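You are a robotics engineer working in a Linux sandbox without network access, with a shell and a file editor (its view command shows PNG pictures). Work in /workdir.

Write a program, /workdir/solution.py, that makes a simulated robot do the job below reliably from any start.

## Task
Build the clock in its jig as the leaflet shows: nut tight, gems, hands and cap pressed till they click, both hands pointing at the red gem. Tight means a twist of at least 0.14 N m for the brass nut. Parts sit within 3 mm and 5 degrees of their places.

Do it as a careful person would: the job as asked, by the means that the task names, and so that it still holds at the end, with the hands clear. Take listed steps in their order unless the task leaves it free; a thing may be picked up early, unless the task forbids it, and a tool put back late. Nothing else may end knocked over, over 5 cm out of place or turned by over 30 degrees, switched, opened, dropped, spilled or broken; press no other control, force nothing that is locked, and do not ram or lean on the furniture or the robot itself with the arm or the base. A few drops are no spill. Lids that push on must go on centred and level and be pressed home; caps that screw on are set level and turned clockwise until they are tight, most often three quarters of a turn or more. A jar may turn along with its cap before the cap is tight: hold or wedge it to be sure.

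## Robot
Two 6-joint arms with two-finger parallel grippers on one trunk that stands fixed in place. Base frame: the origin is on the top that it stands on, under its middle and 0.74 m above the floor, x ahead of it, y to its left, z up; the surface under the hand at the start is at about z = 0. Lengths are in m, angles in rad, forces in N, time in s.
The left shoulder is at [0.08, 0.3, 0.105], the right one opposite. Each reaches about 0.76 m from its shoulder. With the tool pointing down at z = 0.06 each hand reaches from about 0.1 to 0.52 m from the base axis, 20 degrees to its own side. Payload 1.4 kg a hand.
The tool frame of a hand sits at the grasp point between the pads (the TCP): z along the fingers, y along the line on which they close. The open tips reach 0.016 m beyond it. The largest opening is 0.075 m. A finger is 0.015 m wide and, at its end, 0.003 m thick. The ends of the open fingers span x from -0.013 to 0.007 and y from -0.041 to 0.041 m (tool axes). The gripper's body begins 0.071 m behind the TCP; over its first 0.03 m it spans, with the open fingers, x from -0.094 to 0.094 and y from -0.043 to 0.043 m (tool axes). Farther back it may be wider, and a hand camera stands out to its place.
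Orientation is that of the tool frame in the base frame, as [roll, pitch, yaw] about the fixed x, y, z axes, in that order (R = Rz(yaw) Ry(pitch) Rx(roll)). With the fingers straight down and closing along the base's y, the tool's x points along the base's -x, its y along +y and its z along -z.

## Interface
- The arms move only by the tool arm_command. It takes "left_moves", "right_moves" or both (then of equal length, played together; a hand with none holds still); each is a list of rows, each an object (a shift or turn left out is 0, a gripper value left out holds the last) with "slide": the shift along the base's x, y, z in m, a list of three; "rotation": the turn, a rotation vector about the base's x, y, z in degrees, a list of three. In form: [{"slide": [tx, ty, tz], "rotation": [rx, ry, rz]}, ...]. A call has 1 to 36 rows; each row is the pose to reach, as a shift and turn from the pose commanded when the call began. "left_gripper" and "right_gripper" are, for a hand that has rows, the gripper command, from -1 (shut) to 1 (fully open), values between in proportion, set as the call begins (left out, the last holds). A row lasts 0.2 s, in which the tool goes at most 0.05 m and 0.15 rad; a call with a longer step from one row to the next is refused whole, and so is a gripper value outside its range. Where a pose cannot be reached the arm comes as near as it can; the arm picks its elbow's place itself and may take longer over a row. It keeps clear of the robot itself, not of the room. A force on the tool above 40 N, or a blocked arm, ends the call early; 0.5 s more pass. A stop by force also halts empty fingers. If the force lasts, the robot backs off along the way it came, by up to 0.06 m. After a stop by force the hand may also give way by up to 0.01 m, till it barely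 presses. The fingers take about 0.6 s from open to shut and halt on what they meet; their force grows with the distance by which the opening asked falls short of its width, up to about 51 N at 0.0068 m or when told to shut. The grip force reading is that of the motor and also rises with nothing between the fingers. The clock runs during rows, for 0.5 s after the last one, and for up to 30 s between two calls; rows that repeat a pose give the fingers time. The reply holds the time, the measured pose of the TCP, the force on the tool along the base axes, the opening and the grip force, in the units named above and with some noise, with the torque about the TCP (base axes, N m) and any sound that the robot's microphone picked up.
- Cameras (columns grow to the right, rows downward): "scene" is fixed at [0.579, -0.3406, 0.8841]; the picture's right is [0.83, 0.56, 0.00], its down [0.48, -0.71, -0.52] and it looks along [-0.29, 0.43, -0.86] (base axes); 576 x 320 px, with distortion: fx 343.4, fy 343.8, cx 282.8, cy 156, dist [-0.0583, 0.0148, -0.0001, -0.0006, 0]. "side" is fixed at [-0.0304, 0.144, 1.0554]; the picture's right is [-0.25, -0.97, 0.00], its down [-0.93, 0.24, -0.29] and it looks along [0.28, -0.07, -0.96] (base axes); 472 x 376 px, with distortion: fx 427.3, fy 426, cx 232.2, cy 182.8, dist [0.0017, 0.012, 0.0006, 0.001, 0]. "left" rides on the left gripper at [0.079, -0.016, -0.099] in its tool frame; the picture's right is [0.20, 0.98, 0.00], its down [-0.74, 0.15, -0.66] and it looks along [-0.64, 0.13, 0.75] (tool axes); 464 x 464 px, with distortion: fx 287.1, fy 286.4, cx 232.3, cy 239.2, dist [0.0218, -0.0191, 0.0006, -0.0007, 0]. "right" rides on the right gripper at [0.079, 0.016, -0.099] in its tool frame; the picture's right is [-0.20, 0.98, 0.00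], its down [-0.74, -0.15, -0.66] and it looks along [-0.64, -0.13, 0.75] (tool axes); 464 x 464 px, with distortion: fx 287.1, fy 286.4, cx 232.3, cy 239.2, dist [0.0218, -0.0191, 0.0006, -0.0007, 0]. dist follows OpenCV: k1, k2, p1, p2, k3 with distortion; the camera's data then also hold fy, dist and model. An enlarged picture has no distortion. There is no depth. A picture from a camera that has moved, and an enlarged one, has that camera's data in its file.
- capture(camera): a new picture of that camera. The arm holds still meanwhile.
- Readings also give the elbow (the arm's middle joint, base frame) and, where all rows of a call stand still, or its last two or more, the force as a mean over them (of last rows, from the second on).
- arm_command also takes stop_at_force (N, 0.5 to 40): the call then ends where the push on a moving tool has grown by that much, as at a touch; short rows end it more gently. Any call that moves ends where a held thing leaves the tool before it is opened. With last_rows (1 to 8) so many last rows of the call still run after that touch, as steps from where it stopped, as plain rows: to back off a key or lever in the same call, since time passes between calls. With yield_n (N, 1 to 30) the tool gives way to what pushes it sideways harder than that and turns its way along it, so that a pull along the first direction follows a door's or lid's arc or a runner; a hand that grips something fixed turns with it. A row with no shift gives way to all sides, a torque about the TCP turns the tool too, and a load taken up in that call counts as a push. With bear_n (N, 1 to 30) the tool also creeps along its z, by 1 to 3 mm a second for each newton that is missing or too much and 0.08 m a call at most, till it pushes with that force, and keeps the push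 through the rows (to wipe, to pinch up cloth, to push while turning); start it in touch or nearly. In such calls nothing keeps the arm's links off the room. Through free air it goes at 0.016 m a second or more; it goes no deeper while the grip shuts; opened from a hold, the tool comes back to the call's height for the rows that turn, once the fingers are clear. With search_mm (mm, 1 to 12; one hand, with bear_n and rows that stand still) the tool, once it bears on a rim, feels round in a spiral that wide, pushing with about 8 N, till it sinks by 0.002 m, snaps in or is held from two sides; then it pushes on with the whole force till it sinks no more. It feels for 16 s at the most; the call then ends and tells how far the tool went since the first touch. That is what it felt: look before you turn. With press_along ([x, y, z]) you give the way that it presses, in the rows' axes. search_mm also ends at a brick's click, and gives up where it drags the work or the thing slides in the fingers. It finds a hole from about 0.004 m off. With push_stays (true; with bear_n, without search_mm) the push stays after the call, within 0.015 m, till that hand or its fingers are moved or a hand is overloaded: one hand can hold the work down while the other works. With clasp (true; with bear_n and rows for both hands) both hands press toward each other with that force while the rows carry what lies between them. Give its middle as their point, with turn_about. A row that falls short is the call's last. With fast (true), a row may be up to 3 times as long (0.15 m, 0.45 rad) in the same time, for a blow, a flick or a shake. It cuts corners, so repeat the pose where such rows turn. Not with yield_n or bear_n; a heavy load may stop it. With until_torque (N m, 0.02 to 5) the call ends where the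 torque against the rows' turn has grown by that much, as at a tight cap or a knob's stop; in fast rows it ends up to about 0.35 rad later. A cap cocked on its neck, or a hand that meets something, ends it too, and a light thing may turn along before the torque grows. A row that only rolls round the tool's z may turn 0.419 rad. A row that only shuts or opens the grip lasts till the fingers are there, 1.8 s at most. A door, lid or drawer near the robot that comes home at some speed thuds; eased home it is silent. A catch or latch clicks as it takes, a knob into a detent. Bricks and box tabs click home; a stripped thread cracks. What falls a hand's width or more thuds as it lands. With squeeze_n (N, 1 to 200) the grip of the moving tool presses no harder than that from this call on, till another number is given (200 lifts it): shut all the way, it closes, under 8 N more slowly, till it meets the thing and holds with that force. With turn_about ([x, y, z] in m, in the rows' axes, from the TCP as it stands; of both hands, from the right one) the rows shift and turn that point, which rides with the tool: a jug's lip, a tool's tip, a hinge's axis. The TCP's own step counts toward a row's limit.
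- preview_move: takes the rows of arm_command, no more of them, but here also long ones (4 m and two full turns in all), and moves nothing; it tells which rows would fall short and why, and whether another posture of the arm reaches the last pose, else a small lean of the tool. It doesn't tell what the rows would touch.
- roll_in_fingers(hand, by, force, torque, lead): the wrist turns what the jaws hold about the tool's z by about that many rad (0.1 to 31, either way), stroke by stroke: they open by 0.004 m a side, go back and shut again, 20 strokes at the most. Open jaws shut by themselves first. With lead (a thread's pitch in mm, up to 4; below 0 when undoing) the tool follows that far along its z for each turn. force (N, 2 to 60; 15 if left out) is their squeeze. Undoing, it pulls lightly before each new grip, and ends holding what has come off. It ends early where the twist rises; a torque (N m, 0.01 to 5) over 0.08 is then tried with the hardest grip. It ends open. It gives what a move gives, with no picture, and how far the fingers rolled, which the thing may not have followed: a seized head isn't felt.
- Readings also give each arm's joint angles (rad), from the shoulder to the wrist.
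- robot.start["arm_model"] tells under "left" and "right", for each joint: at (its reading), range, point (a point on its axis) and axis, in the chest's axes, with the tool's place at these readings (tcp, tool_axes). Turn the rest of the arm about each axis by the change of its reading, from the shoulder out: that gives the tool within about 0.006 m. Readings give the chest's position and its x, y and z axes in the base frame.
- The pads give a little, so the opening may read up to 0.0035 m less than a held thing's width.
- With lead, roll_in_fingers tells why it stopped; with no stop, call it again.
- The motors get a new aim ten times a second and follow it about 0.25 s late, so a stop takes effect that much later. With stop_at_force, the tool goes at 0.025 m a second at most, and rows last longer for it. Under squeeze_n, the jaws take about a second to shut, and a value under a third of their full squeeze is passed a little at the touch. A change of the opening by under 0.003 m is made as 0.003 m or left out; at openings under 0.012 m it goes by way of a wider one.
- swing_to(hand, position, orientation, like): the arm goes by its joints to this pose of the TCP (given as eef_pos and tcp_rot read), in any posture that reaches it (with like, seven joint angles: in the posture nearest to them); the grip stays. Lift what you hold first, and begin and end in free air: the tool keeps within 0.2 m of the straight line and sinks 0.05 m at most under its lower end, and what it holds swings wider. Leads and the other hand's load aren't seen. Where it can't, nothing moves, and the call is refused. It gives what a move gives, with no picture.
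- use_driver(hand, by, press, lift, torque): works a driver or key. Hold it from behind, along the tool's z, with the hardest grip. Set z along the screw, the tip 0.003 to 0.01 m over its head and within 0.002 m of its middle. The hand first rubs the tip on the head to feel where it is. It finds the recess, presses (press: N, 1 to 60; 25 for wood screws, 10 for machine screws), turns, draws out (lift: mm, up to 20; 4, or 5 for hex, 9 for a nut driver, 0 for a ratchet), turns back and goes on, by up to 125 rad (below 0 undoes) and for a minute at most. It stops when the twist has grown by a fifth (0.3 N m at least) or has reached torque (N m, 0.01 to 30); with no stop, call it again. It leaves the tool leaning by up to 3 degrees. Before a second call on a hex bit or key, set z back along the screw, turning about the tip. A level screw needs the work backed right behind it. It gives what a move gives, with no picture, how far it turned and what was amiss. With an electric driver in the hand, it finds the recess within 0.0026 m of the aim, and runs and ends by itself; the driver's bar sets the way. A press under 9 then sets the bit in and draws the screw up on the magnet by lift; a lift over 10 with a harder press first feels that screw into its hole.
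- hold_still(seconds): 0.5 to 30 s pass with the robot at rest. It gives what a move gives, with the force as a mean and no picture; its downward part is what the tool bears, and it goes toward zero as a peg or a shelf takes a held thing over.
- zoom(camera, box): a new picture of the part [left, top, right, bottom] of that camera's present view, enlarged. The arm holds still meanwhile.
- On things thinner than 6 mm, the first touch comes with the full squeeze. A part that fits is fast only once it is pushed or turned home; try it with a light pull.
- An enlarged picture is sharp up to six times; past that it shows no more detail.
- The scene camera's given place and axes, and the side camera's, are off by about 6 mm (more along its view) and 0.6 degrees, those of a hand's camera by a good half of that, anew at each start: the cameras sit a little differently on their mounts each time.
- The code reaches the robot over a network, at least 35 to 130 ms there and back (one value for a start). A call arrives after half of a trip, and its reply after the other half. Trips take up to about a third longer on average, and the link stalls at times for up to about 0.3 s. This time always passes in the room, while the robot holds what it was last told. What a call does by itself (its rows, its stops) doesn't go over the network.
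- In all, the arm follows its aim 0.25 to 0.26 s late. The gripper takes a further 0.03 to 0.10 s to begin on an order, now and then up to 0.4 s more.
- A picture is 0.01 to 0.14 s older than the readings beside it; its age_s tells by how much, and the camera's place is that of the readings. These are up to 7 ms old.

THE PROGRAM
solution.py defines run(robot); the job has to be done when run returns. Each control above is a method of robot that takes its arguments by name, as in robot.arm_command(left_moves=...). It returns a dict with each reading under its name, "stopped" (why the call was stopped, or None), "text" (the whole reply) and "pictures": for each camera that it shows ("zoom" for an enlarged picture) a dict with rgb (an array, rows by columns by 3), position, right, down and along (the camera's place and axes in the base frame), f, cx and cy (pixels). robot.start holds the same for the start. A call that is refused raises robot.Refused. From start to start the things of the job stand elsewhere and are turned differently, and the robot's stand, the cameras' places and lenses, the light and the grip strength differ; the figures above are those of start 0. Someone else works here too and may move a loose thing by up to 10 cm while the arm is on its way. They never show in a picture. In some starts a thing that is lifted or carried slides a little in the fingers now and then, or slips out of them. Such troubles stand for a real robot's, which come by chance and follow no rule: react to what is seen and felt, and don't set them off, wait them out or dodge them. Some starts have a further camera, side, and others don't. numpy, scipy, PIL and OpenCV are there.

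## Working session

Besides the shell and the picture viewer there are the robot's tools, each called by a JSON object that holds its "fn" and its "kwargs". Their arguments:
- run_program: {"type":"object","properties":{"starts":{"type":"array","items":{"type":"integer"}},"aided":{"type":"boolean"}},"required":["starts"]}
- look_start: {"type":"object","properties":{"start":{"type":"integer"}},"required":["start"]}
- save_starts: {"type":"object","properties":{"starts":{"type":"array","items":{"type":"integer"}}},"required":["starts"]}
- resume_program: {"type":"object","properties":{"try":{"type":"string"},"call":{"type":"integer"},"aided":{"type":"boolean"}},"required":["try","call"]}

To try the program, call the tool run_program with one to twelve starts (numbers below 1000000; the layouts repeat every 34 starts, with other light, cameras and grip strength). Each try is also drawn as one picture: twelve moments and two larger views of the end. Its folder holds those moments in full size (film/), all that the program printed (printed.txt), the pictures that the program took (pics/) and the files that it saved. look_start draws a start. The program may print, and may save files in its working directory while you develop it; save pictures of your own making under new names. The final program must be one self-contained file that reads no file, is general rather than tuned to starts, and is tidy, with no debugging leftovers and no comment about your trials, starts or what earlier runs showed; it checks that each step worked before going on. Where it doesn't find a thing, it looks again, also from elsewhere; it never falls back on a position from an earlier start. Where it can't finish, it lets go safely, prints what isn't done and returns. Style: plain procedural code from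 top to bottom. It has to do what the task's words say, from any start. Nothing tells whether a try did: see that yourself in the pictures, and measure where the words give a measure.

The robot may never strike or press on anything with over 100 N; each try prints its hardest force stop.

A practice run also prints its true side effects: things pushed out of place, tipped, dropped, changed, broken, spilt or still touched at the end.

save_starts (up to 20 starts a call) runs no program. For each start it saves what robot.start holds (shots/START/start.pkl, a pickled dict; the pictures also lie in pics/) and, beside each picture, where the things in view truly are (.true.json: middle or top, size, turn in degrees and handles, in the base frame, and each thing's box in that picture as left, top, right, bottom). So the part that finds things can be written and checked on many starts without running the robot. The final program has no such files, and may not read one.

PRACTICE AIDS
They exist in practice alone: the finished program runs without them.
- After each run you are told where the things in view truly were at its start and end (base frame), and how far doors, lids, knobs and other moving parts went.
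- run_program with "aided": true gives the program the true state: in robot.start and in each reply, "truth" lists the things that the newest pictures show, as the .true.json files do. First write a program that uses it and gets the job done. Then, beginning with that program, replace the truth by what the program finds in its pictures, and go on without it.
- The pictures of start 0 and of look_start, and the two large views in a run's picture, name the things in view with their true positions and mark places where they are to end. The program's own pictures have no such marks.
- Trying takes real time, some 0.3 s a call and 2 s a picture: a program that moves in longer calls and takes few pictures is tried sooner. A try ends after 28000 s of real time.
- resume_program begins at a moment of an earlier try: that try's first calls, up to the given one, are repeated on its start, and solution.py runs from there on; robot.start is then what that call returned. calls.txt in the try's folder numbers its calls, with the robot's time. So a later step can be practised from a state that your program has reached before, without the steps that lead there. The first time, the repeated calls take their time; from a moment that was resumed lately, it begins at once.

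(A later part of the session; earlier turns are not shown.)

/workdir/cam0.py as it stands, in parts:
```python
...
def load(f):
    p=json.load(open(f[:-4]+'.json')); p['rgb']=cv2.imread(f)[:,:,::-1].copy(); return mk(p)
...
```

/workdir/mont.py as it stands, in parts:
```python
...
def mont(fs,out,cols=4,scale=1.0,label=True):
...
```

View /workdir/v/a.png

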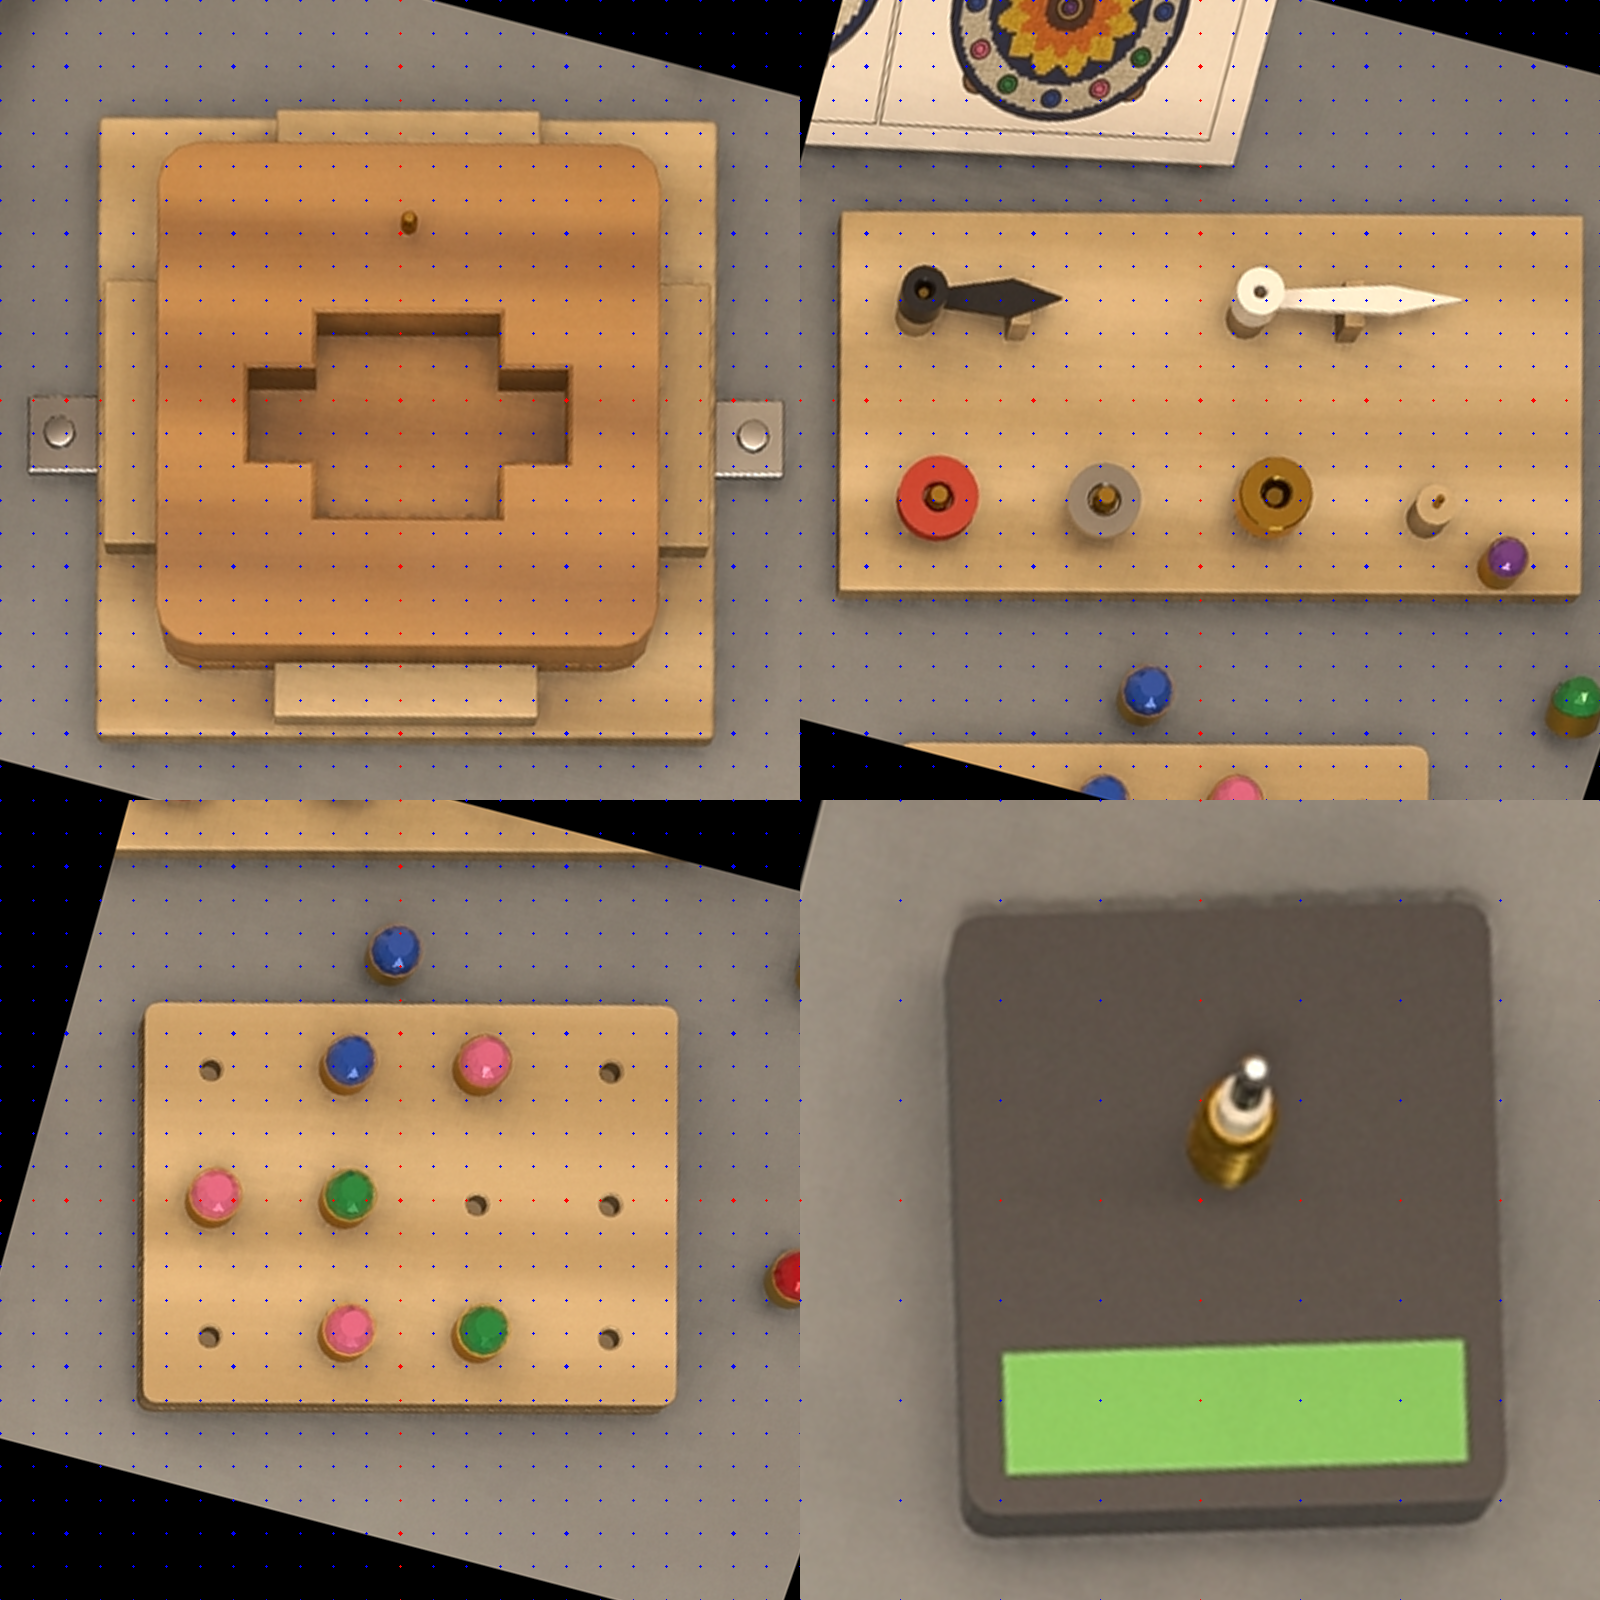

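```bash
cd /workdir && ls -R src && cat mk.sh dev.py && cat src/*.py
```

```text
src:
10_geometry.py
20_arm.py
#!/bin/bash
# mk.sh [experiment]: concatenates the sources into solution.py
cd /workdir
if [ -n "$1" ]; then cat src/*.py dev.py "$@" > solution.py; else cat src/*.py > solution.py; fi
python3 -m py_compile solution.py
import pickle, time
LOG=open('log.txt','w')
def log(*a):
    print(*[np.round(x,4).tolist() if isinstance(x,np.ndarray) else (round(float(x),4) if isinstance(x,(float,np.floating)) else x) for x in a],file=LOG,flush=True)
"""Builds the sunflower clock of the leaflet with two arms and the cameras on their hands."""
import cv2
import numpy as np
from scipy.optimize import least_squares
from scipy.spatial.transform import Rotation

MM = 0.001
DEG = np.pi / 180
UP = np.array([0.0, 0.0, 1.0])
HANDS = ("left", "right")


class Trouble(Exception):
    """A step did not work."""


# ---------------------------------------------------------------- poses (4 x 4 matrices)

def unit(v):
    return v / np.maximum(np.linalg.norm(v, axis=-1, keepdims=True), 1e-12)


def wrap(angle):
    return (angle + np.pi) % (2 * np.pi) - np.pi


def pose(rotation=None, position=(0, 0, 0)):
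    T = np.eye(4)
    if rotation is not None:
        T[:3, :3] = rotation
    T[:3, 3] = position
    return T


def turn(vector):
    return cv2.Rodrigues(np.asarray(vector, float))[0]


def turn_of(rotation):
    return Rotation.from_matrix(rotation).as_rotvec()


def turn_onto(a, b):
    """The smallest rotation that takes direction a to direction b."""
    axis = np.cross(a, b)
    return turn(unit(axis) * np.arctan2(np.linalg.norm(axis), np.dot(a, b)))


def level(position, yaw=0.0):
    return pose(turn(UP * yaw), position)


def yaw_of(T):
    return np.arctan2(T[1, 0], T[0, 0])


def tilt_of(T):
    return np.arccos(np.clip(T[2, 2], -1, 1))


def inverse(T):
    return pose(T[:3, :3].T, -T[:3, :3].T @ T[:3, 3])


def placed(T, points):
    return np.asarray(points, float) @ T[:3, :3].T + T[:3, 3]


def shifted(T, shift):
    return pose(T[:3, :3], T[:3, 3] + shift)


def nudged(T, x):
    """T turned about its own origin by x[:3] and shifted by x[3:], in the outer axes."""
    return pose(turn(x[:3]) @ T[:3, :3], T[:3, 3] + x[3:6])


def difference(A, B):
    """The turn and shift that take B to A."""
    return np.r_[turn_of(A[:3, :3] @ B[:3, :3].T), A[:3, 3] - B[:3, 3]]


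def circle(radius, z=0.0, count=24):
    a = np.arange(count) * 2 * np.pi / count
    return np.c_[radius * np.cos(a), radius * np.sin(a), np.full(count, z)]


# ---------------------------------------------------------------- the arms

ARM_BASE = {"left": np.array([0.06, 0.3, 0.0]), "right": np.array([0.06, -0.3, 0.0])}
SHOULDER_OUT, SHOULDER_UP = 0.02, 0.105
UPPER_ARM, FOREARM, FOREARM_RISE, WRIST_LINK = 0.2640, 0.2522, 1.8110, 0.0740
WRIST_IN_TOOL = np.array([-0.044, 0.0, -0.1663])
FINGERS_DOWN = np.diag([-1.0, 1.0, -1.0])
JOINT_LOW = np.array([-2.5, -1.536, 0.035, -1.536, -1.536, -2.059])
JOINT_HIGH = np.array([2.5, 2.059, 3.054, 1.536, 1.536, 2.059])
FULL_GAP = 0.075

robot = None
reading = {}
joint_error = {hand: np.zeros(6) for hand in HANDS}
opening = {hand: FULL_GAP for hand in HANDS}


def joint_points(hand, q):
    """Shoulder, elbow, wrist joint and wrist centre. q: bearing, shoulder, elbow, wrist pitch, swing, roll."""
    out = np.array([np.cos(q[0]), np.sin(q[0]), 0.0])
    points = [ARM_BASE[hand] + SHOULDER_OUT * out + SHOULDER_UP * UP]
    rises = (np.pi / 2 - q[1], FOREARM_RISE - q[1] - q[2], np.pi / 2 - q[1] - q[2] - q[3])
    for length, rise in zip((UPPER_ARM, FOREARM, WRIST_LINK), rises):
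        points.append(points[-1] + length * (np.cos(rise) * out + np.sin(rise) * UP))
    return np.array(points)


def forward(hand, q):
    R = turn(UP * q[0]) @ turn([0, q[1] + q[2] + q[3] - np.pi, 0]) @ turn([q[4], 0, 0]) @ turn(UP * q[5]) @ FINGERS_DOWN
    return pose(R, joint_points(hand, q)[-1] - R @ WRIST_IN_TOOL)


def joints_for(hand, T):
    """The joint angles that put the tool at T, and the room left to the nearest limit (below 0: out of reach)."""
    wrist = placed(T, WRIST_IN_TOOL) - ARM_BASE[hand]
    bearing = np.arctan2(wrist[1], wrist[0])
    R = turn(-UP * bearing) @ T[:3, :3] @ FINGERS_DOWN
    pitch, swing, roll = np.arctan2(R[0, 2], R[2, 2]), -np.arcsin(np.clip(R[1, 2], -1, 1)), np.arctan2(R[1, 0], R[1, 1])
    out = np.hypot(wrist[0], wrist[1]) - SHOULDER_OUT + WRIST_LINK * np.sin(pitch)
    up = wrist[2] - SHOULDER_UP + WRIST_LINK * np.cos(pitch)
    span = np.hypot(out, up)
    at_shoulder = np.arccos(np.clip((UPPER_ARM ** 2 + span ** 2 - FOREARM ** 2) / (2 * UPPER_ARM * span), -1, 1))
    at_wrist = np.arccos(np.clip((FOREARM ** 2 + span ** 2 - UPPER_ARM ** 2) / (2 * FOREARM * span), -1, 1))
    shoulder = np.pi / 2 - np.arctan2(up, out) - at_shoulder
    elbow = FOREARM_RISE - np.pi / 2 + at_shoulder + at_wrist
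    q = np.array([bearing, shoulder, elbow, pitch + np.pi - shoulder - elbow, swing, roll])
    motor = q - joint_error[hand]
    stretch = at_shoulder + at_wrist - 0.3 if span < UPPER_ARM + FOREARM else -0.3 - 10 * (span - UPPER_ARM - FOREARM)
    return q, min(np.min(motor - JOINT_LOW), np.min(JOINT_HIGH - motor), stretch)


def corrected(hand, T, error=None):
    """Where the tool truly is when the motors read T."""
    return forward(hand, joints_for(hand, T)[0] + (joint_error[hand] if error is None else error))


def as_read(hand, T):
    return corrected(hand, T, -joint_error[hand])


def read_pose(hand):
    return pose(Rotation.from_euler("xyz", reading[hand + "_tcp_rot"]).as_matrix(), reading[hand + "_eef_pos"])


def tool(hand):
    return corrected(hand, read_pose(hand))


def hand_turn(heading, lean=0.0, side=0.0):
    """Fingers down with the camera looking along heading, then leaned ahead and aside."""
    return turn(UP * heading) @ turn([side, 0, 0]) @ turn([0, -lean, 0]) @ FINGERS_DOWN


def call(control, **arguments):
    try:
        reply = getattr(robot, control)(**arguments)
    except robot.Refused as refusal:
        raise Trouble(f"{control} was refused: {refusal}")
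    reading.update({key: value for key, value in reply.items() if key.startswith(HANDS)})
    return reply


def command(hand, steps, gap=None, **options):
    """One arm_command. Each step is a turn and a shift from the present pose."""
    rows = [{"rotation": (np.asarray(s[:3]) / DEG).tolist(), "slide": np.asarray(s[3:], float).tolist()} for s in steps]
    if gap is not None:
        opening[hand] = gap
        options[hand + "_gripper"] = float(np.clip(2 * gap / FULL_GAP - 1, -1, 1))
    return call("arm_command", **{hand + "_moves": rows}, **options)


def between(A, B, stride, twist=0.13):
    """Poses on the straight way from A to B, A left out."""
    d = difference(B, A)
    count = int(np.ceil(max(np.linalg.norm(d[3:]) / stride, np.linalg.norm(d[:3]) / twist, 1)))
    return [nudged(A, d * (i + 1) / count) for i in range(count)]


def follow(hand, poses, stride=0.04, rest=1, **options):
    """Takes the tool through these true poses."""
    way = [read_pose(hand)]
    for T in poses:
        way += between(way[-1], as_read(hand, T), stride)
    way += way[-1:] * rest
    for first in range(0, len(way) - 1, 36):
        reply = command(hand, [difference(T, way[first]) for T in way[first + 1:first + 37]], **options)
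        if reply["stopped"]:
            break
    return reply
```

```bash
cd /workdir && cat exp.py cam0.py t4.py t5.py mont.py; ls runs; ls runs/005_start25/pics | head -100
```

```text
def jmove(hand,q):
    q0=joints_for(hand,tool(hand))[0]; n=int(np.ceil(np.abs(q-q0).max()/0.1))
    return follow(hand,[forward(hand,q0+(q-q0)*(i+1)/n) for i in range(n)])
def run(r):
    global robot
    robot=r; reading.update(r.start)
    shots=[]
    for hand,bs in (('left',(85,50,10,-30,-70)),('right',(-10,30,70))):
        T=tool(hand); follow(hand,[shifted(T,[-0.03,0,0.15-T[2,3]])])
        for b in bs:
            o=np.array([np.cos(b*DEG),np.sin(b*DEG),0])
            T=pose(hand_turn(b*DEG,3*DEG),ARM_BASE[hand]+0.21*o+0.175*UP)
            q,room=joints_for(hand,T); jmove(hand,q)
            log(hand,b,room,difference(tool(hand),T))
            shots.append((hand,dict(reading),robot.capture(camera=hand)['pictures'][hand]))
        if hand=='left':
            for p,hd,ln in (((0.3,0.2,0.14),-20,0),((0.33,0.2,0.13),60,0),((0.3,0.3,0.14),-80,0),((0.25,0.45,0.14),30,0)):
                jmove(hand,joints_for(hand,pose(hand_turn(hd*DEG,ln*DEG),p))[0])
                shots.append((hand,dict(reading),robot.capture(camera=hand)['pictures'][hand]))
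    pickle.dump((r.start['truth'],shots),open('shots.pkl','wb'))
    hand='right'; rng=np.random.default_rng(0)
    for k in range(5):
        T=pose(hand_turn(50*DEG,(10+5*k)*DEG),[0.25+0.02*k,-0.05,0.12]+rng.uniform(-.02,.02,3))
        follow(hand,[T])
        for i in range(6):
            d=difference(T,tool(hand)); log(k,i,np.round(d[:3]/DEG,2),np.round(d[3:]/MM,1))
            command(hand,[d,d] if k%2 else [np.r_[0,0,0,d[3:]]]*2)
        for i in range(2):
            call('hold_still',seconds=1); d=difference(T,tool(hand)); log('  still',np.round(d[:3]/DEG,2),np.round(d[3:]/MM,1))
import numpy as np, cv2, pickle, json
from scipy.spatial.transform import Rotation as Rot
def mk(p):
    R=np.array([p['right'],p['down'],p['along']],float).T
    u,_,vt=np.linalg.svd(R); R=u@vt
    T=np.eye(4); T[:3,:3]=R; T[:3,3]=p['position']
    K=np.array([[p['f'],0,p['cx']],[0,p.get('fy',p['f']),p['cy']],[0,0,1.]])
    return dict(T=T,K=K,d=np.array(p.get('dist',[0]*5),float),rgb=p.get('rgb'))
def load(f):
    p=json.load(open(f[:-4]+'.json')); p['rgb']=cv2.imread(f)[:,:,::-1].copy(); return mk(p)
def project(c,P,T=None):
    T=c['T'] if T is None else T
    Q=(np.asarray(P,float)-T[:3,3])@T[:3,:3]
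    z=np.maximum(Q[...,2],1e-3); x=Q[...,0]/z; y=Q[...,1]/z
    k1,k2,p1,p2,_=c['d']; r2=np.minimum(x*x+y*y,2.5); g=1+k1*r2+k2*r2*r2
    xd=x*g+2*p1*x*y+p2*(r2+2*x*x); yd=y*g+p1*(r2+2*y*y)+2*p2*x*y
    return np.stack([xd*c['K'][0,0]+c['K'][0,2],yd*c['K'][1,1]+c['K'][1,2]],-1)
def rays(c,uv,T=None):
    T=c['T'] if T is None else T
    n=cv2.undistortPoints(np.asarray(uv,float).reshape(-1,1,2),c['K'],c['d']).reshape(-1,2)
    return np.c_[n,np.ones(len(n))]@T[:3,:3].T
def on_plane(c,uv,z,T=None):
    T=c['T'] if T is None else T
    r=rays(c,uv,T); return T[:3,3]+r*((z-T[2,3])/r[:,2])[:,None]
def ortho(c,centre,half,res,T=None,F=None):
    n=int(2*half/res); g=(np.arange(n)-(n-1)/2)*res
    X,Y=np.meshgrid(g,g); P=np.stack([-Y,-X,0*X],-1)   # up=+x, left=+y
    P=P+centre if F is None else (P+centre)@F[:3,:3].T+F[:3,3]
    m=project(c,P,T).astype(np.float32)
    return cv2.remap(c['rgb'],m[...,0],m[...,1],cv2.INTER_CUBIC)
from cam0 import *
from scipy.optimize import least_squares
import sys
PAL=np.array([[35,40,85],[215,200,180],[200,150,10],[195,90,10],[70,35,15]],float)
def mosaic(x,y):
    x=(np.floor(x/.0028)+.5)*2.8; y=(np.floor(y/.0028)+.5)*2.8
    r=np.hypot(x,y); a=6*np.arctan2(y,x)
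    return np.select([r<19.4,r<29.75+11.25*np.abs(np.cos(a))**.7,r<47+10.5*np.abs(np.sin(a))**1.5,(r>64.4)&(r<87.3)],[4,3,2,1],0)
def dial_edges():
    g=np.arange(-33,34)*.0028; X,Y=[v.ravel() for v in np.meshgrid(g,g+.0014)]
    P=np.r_[np.c_[X,Y,0*X],np.c_[Y,X,0*X]]; N=np.repeat([[1,0,0],[0,1,0.]],len(X),0)
    a=mosaic(*(P-N*.0014).T[:2]); b=mosaic(*(P+N*.0014).T[:2]); k=a!=b
    return P[k],N[k],a[k],b[k]
P,N,A,B=dial_edges()
def twist(x):
    T=np.eye(4); T[:3,:3]=Rot.from_rotvec(x[:3]).as_matrix(); T[:3,3]=x[3:]; return T
def ap(T,P): return P@T[:3,:3].T+T[:3,3]
def sample(img,uv): 
    return cv2.remap(img,uv[...,0].astype(np.float32),uv[...,1].astype(np.float32),cv2.INTER_LINEAR,borderMode=cv2.BORDER_REPLICATE)
def feat(rgb):
    s=rgb.sum(-1,keepdims=True)+30
    return np.concatenate([rgb/s*3,np.log(s)*0.6],-1)
def coarse(c,F):
    # dense match on blurred colour features
    g=np.arange(-.09,.0901,.003); X,Y=[v.ravel() for v in np.meshgrid(g,g)]; k=np.hypot(X,Y)<.09; X,Y=X[k],Y[k]
    G=np.c_[X,Y,0*X]
    gg=(np.arange(400)-199.5)*.0005; XX,YY=np.meshgrid(gg,gg); tm=feat(PAL)[mosaic(XX,YY)].astype(np.float32)
    f=feat(c['rgb'].astype(np.float32))
    pxm=c['K'][0,0]/np.linalg.norm(F[:3,3]-c['T'][:3,3])
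    for sg in (.008,.004,.002):
        t=sample(cv2.GaussianBlur(tm,(0,0),sg/.0005),(G[None,:,:2]/.0005+199.5))[0]
        fb=cv2.GaussianBlur(f,(0,0),sg*pxm)
        def res(x):
            d=sample(fb,project(c,ap(F@twist(x),G))[None])[0]-t
            return np.r_[(d-np.median(d,0)).ravel(),x[:3]*5]
        def jac(x): return np.array([(res(x+e)-res(x-e))/(2*e.sum()) for e in np.diag([.01]*3+[.0005]*3)]).T
        s=least_squares(res,np.zeros(6),jac=jac,loss='cauchy',f_scale=.2,x_scale=[1,1,1,.1,.1,.1],max_nfev=12)
        F=F@twist(s.x)
    return F
def fine(c,F):
    img=c['rgb'].astype(np.float32); s=np.linspace(-1,1,9)*.0018
    for it in range(5):
        uv=project(c,ap(F,P[:,None]+N[:,None]*s[:,None])); pr=sample(img,uv)
        a=pr[:,:2].mean(1); b=pr[:,-2:].mean(1); d=b-a
        e=PAL[B]-PAL[A]; cs=(d*e).sum(1)/np.linalg.norm(e,axis=1)/(np.linalg.norm(d,axis=1)+1e-6)
        ok=(cs>.9)&(np.linalg.norm(d,axis=1)>25)&(uv.min((1,2))>0)&(uv.max((1,2))<463)
        t=np.clip(((pr-a[:,None])*d[:,None]).sum(2)/((d*d).sum(1)[:,None]+1e-6),0,1)
        off=(.5-t.mean(1))*(s[1]-s[0])*len(s)
        tgt=project(c,ap(F,P+N*off[:,None]))[ok]
        tg=project(c,ap(F,P+np.cross(N,[0,0,1])*.001))-project(c,ap(F,P)); n=(tg[:,::-1]*[1,-1]/np.linalg.norm(tg,axis=1)[:,None])[ok]
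        r=least_squares(lambda x:((project(c,ap(F@twist(x),P[ok]))-tgt)*n).sum(1),np.zeros(6),loss='cauchy',f_scale=.5,x_scale=[1,1,1,.1,.1,.1])
        F=F@twist(r.x)
    return F,ok.sum(),np.median(abs(r.fun))
if __name__=='__main__':
  for run in ('006_start0','006_start2','006_start34'):
    am,T,log=pickle.load(open(f'runs/{run}/cal.pkl','rb'))
    F0=twist(np.r_[0,0,np.radians(T['clock dial']['yaw']+90),np.array(T['clock dial']['centre'])+[0,0,.002]])
    out=[]
    for s,p in log:
        c=mk(p); F=coarse(c,F0); F,n,e=fine(c,F)
        d=np.linalg.inv(F0)@F
        if run=='006_start0': print(n,round(e,2),np.round(Rot.from_matrix(d[:3,:3]).as_rotvec(degrees=True),1),np.round(d[:3,3]*1000,1),s['left_joint angles'])
        if n>250 and e<.35: out.append((s,c['T'],np.linalg.inv(F)@c['T']))
    print(run,len(out))
    pickle.dump((am,F0,out),open(f'v/{run}.pkl','wb'))
from cam0 import *
from t4 import twist
from scipy.optimize import least_squares
np.set_printoptions(precision=2,suppress=True,linewidth=160)
J=[0,1,3,4,5,6]
def rot_about(p,a,t):
    T=np.eye(4); T[:3,:3]=Rot.from_rotvec(a*t).as_matrix(); T[:3,3]=p-T[:3,:3]@p; return T
def chain(m,q):
    T=np.eye(4); T[2,3]=0.105; ps=[];As=[]
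    for j in J:
        p=np.array(m['point'][j]);a=np.array(m['axis'][j]);a/=np.linalg.norm(a)
        ps.append(T[:3,:3]@p+T[:3,3]); As.append(T[:3,:3]@a)
        T=T@rot_about(p,a,q[j]-m['at'][j])
    E=np.eye(4); E[:3,:3]=np.array(m['tool_axes']).T; E[:3,3]=m['tcp']
    return np.array(ps),np.array(As),T@E
def torques(ps,As,T):
    pts=[((ps[1]+ps[2])/2,1.4,1),((ps[2]+ps[3])/2,1.0,2),(ps[4],.45,3),(ps[5],.35,4),(T[:3,3]-.1*T[:3,2],.7,5)]
    return np.array([sum(m*np.cross(c-ps[i],[0,0,-9.81])@As[i] for c,m,k in pts if k>=i) for i in range(6)])
if __name__=='__main__':
  for run in ('006_start0','006_start2','006_start34'):
    am,F0,out=pickle.load(open(f'v/{run}.pkl','rb')); m=am['left']
    pre=[]; prev=np.array(m['at'])[J]
    for s,Tc,Tt in out:
        q=np.array(s['left_joint angles']); ps,As,T=chain(m,q)
        Tr=np.eye(4); Tr[:3,:3]=Rot.from_euler('xyz',s['left_tcp_rot']).as_matrix(); Tr[:3,3]=s['left_eef_pos']
        pre.append((ps,As,torques(ps,As,T),np.tanh((q[J]-prev)/.02),Tc,Tt,np.linalg.inv(T)@Tr)); prev=q[J]
    print(run,'fk err',np.abs([p[6][:3,3] for p in pre]).max(0)*1000,'torque',np.mean([p[2] for p in pre],0),np.std([p[2] for p in pre],0))
    for use in ((1,0,0),(0,1,0),(1,1,0),(1,1,1)):
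        def res(x,prior=True):
            r=[]
            for ps,As,tq,sg,Tc,Tt,_ in pre:
                d=x[:6]*use[0]+x[6:12]*tq*use[1]+x[24:30]*sg*use[2]
                E=np.eye(4)
                for i in range(6): E=E@rot_about(ps[i],As[i],d[i])
                D=np.linalg.inv(F0@twist(x[18:24]*[0,0,1,1,1,0])@Tt)@E@Tc@twist(x[12:18])
                r.append(np.r_[Rot.from_matrix(D[:3,:3]).as_rotvec(degrees=True)*3,D[:3,3]*1000])
            r=np.array(r)
            return np.r_[r.ravel(),x[:12]/.05,x[12:15]/.02,x[15:18]/.01,x[18:21]/.004,x[21:24]/.0003,x[24:]/.02] if prior else r
        s=least_squares(res,np.zeros(30)); x=s.x; r=res(x,False)
        print(use,'rms deg',r[:,:3].std(0)/3,'mm',r[:,3:].std(0),'\n  off',np.degrees(x[:6]),'flex',np.degrees(x[6:12]),'back',np.degrees(x[24:]),'mount',np.degrees(x[12:15]),x[15:18]*1000)
import cv2,glob,numpy as np,sys,os
def mont(fs,out,cols=4,scale=1.0,label=True):
    ims=[]
    for f in fs:
        a=cv2.imread(f) if isinstance(f,str) else f
        if scale!=1: a=cv2.resize(a,None,fx=scale,fy=scale,interpolation=cv2.INTER_AREA if scale<1 else cv2.INTER_CUBIC)
        if label and isinstance(f,str): cv2.putText(a,os.path.basename(f)[:-4],(3,14),0,0.45,(0,255,255),1)
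        ims.append(a)
    H=max(a.shape[0] for a in ims); W=max(a.shape[1] for a in ims)
    rows=(len(ims)+cols-1)//cols
    M=np.zeros((rows*H,cols*W,3),np.uint8)
    for i,a in enumerate(ims):
        r,c=divmod(i,cols); M[r*H:r*H+a.shape[0],c*W:c*W+a.shape[1]]=a
    cv2.imwrite(out,M)
if __name__=='__main__':
    out=sys.argv[1]; cols=int(sys.argv[2]); scale=float(sys.argv[3])
    mont(sys.argv[4:],out,cols,scale)
003_start0
004_start0
005_start25
006_start0
006_start2
006_start34
007_start0
007_start19
007_start27
007_start6
000_left.json
000_left.png
000_right.json
000_right.png
000_scene.json
000_scene.png
000_side.json
000_side.png
003_right.json
003_right.png
004_zoom.json
004_zoom.png
005_zoom.json
005_zoom.png
006_zoom.json
006_zoom.png
009_right.json
009_right.png
010_zoom.json
010_zoom.png
011_zoom.json
011_zoom.png
012_zoom.json
012_zoom.png
015_right.json
015_right.png
016_zoom.json
016_zoom.png
017_zoom.json
017_zoom.png
018_zoom.json
018_zoom.png
019_zoom.json
019_zoom.png
020_zoom.json
020_zoom.png
021_zoom.json
021_zoom.png
024_right.json
024_right.png
025_zoom.json
025_zoom.png
029_right.json
029_right.png
030_zoom.json
030_zoom.png
035_left.json
035_left.png
036_zoom.json
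036_zoom.png
040_left.json
040_left.png
041_zoom.json
041_zoom.png
047_right.json
047_right.png
048_side.json
048_side.png
049_side.json
049_side.png
050_zoom.json
050_zoom.png
051_scene.json
051_scene.png
052_zoom.json
052_zoom.png
055_right.json
055_right.png
056_side.json
056_side.png
057_side.json
057_side.png
058_zoom.json
058_zoom.png
059_scene.json
059_scene.png
060_zoom.json
060_zoom.png
```

View /workdir/start0/pics/000_scene.png

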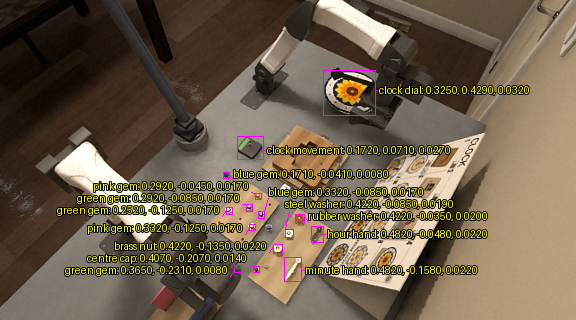

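```bash
cd /workdir && ls runs/004_start0/pics runs/003_start0/pics v | head -150; python3 mont.py v/a.png 4 0.8 runs/005_start25/pics/0{04,05,06,10,11,12,16,17,18,19,20,21,25,30,36,41}_zoom.png
```

```text
runs/003_start0/pics:
000_left.json
000_left.png
000_right.json
000_right.png
000_scene.json
000_scene.png
000_side.json
000_side.png
001_zoom.json
001_zoom.png
002_zoom.json
002_zoom.png
003_zoom.json
003_zoom.png
004_zoom.json
004_zoom.png
005_zoom.json
005_zoom.png
006_zoom.json
006_zoom.png
007_zoom.json
007_zoom.png
008_zoom.json
008_zoom.png
010_left.json
010_left.png

runs/004_start0/pics:
000_left.json
000_left.png
000_right.json
000_right.png
000_scene.json
000_scene.png
000_side.json
000_side.png
003_left.json
003_left.png
005_left.json
005_left.png
006_zoom.json
006_zoom.png
007_zoom.json
007_zoom.png
008_zoom.json
008_zoom.png
009_zoom.json
009_zoom.png
010_zoom.json
010_zoom.png
011_zoom.json
011_zoom.png
012_zoom.json
012_zoom.png
013_zoom.json
013_zoom.png
014_zoom.json
014_zoom.png
017_left.json
017_left.png
019_left.json
019_left.png
021_left.json
021_left.png
023_left.json
023_left.png
024_zoom.json
024_zoom.png

v:
006_start0.pkl
006_start2.pkl
006_start34.pkl
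Q.npy
a.png
b.png
dial.png
scene0.png
scene1.png
scene2.png
side0.png
side1.png
side2.png
```

View /workdir/v/a.png

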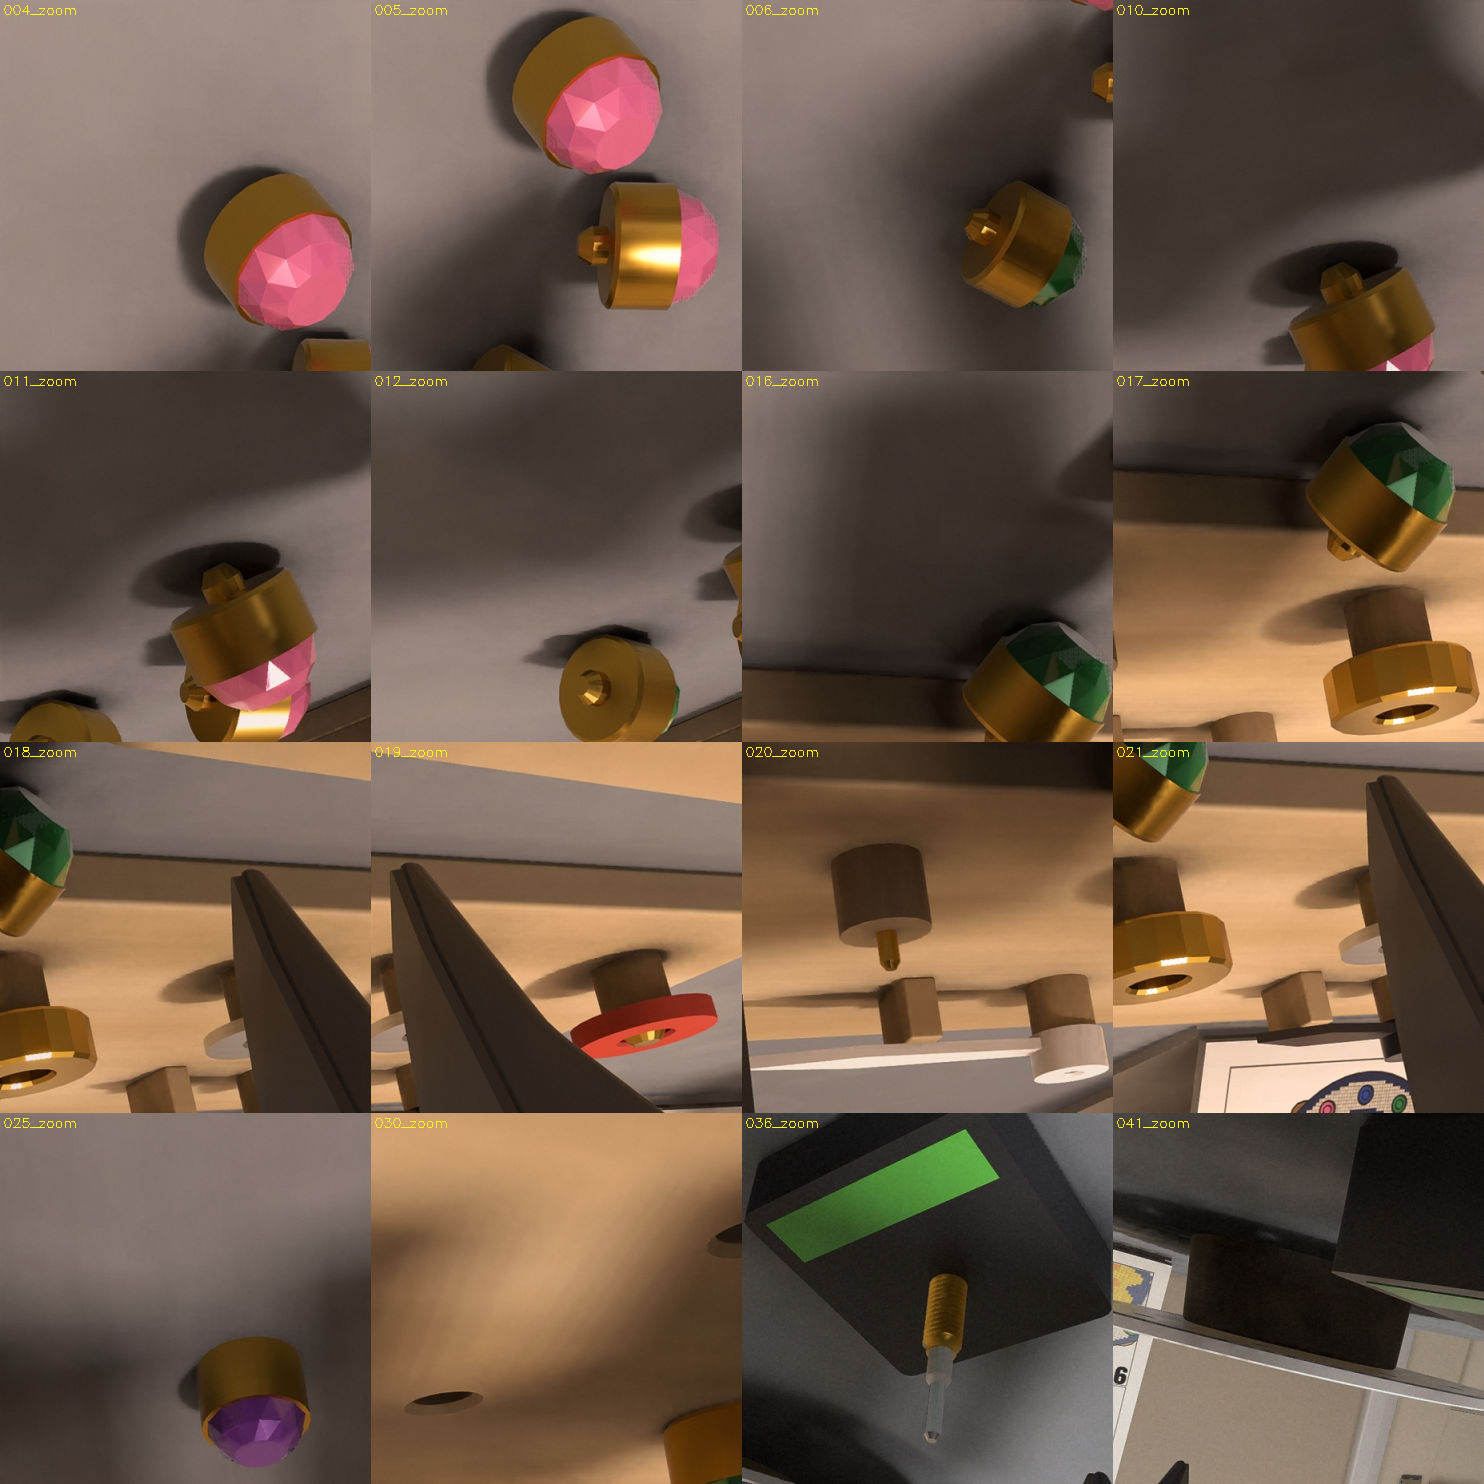

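```bash
cd /workdir && cat > v/show.py <<'E'
import pickle,sys,cv2,numpy as np
sys.path.insert(0,'/workdir')
from mont import mont
T,sh=pickle.load(open(sys.argv[1],'rb'))
mont([p['rgb'][::-1,::-1,::-1].copy() for h,r,p in sh],'v/a.png',4,1.0)
print(list(T.items())[:3]); print(sh[0][2].keys())
E
python3 v/show.py runs/007_start0/shots.pkl; python3 mont.py v/b.png 4 0.9 runs/004_start0/pics/0{05,17,19,21,23}_left.png runs/004_start0/pics/0{06,07,08,09,10,11,24}_zoom.png
```

```text
Traceback (most recent call last):
  File "/workdir/v/show.py", line 6, in <module>
    print(list(T.items())[:3]); print(sh[0][2].keys())
               ^^^^^^^
AttributeError: 'list' object has no attribute 'items'
```

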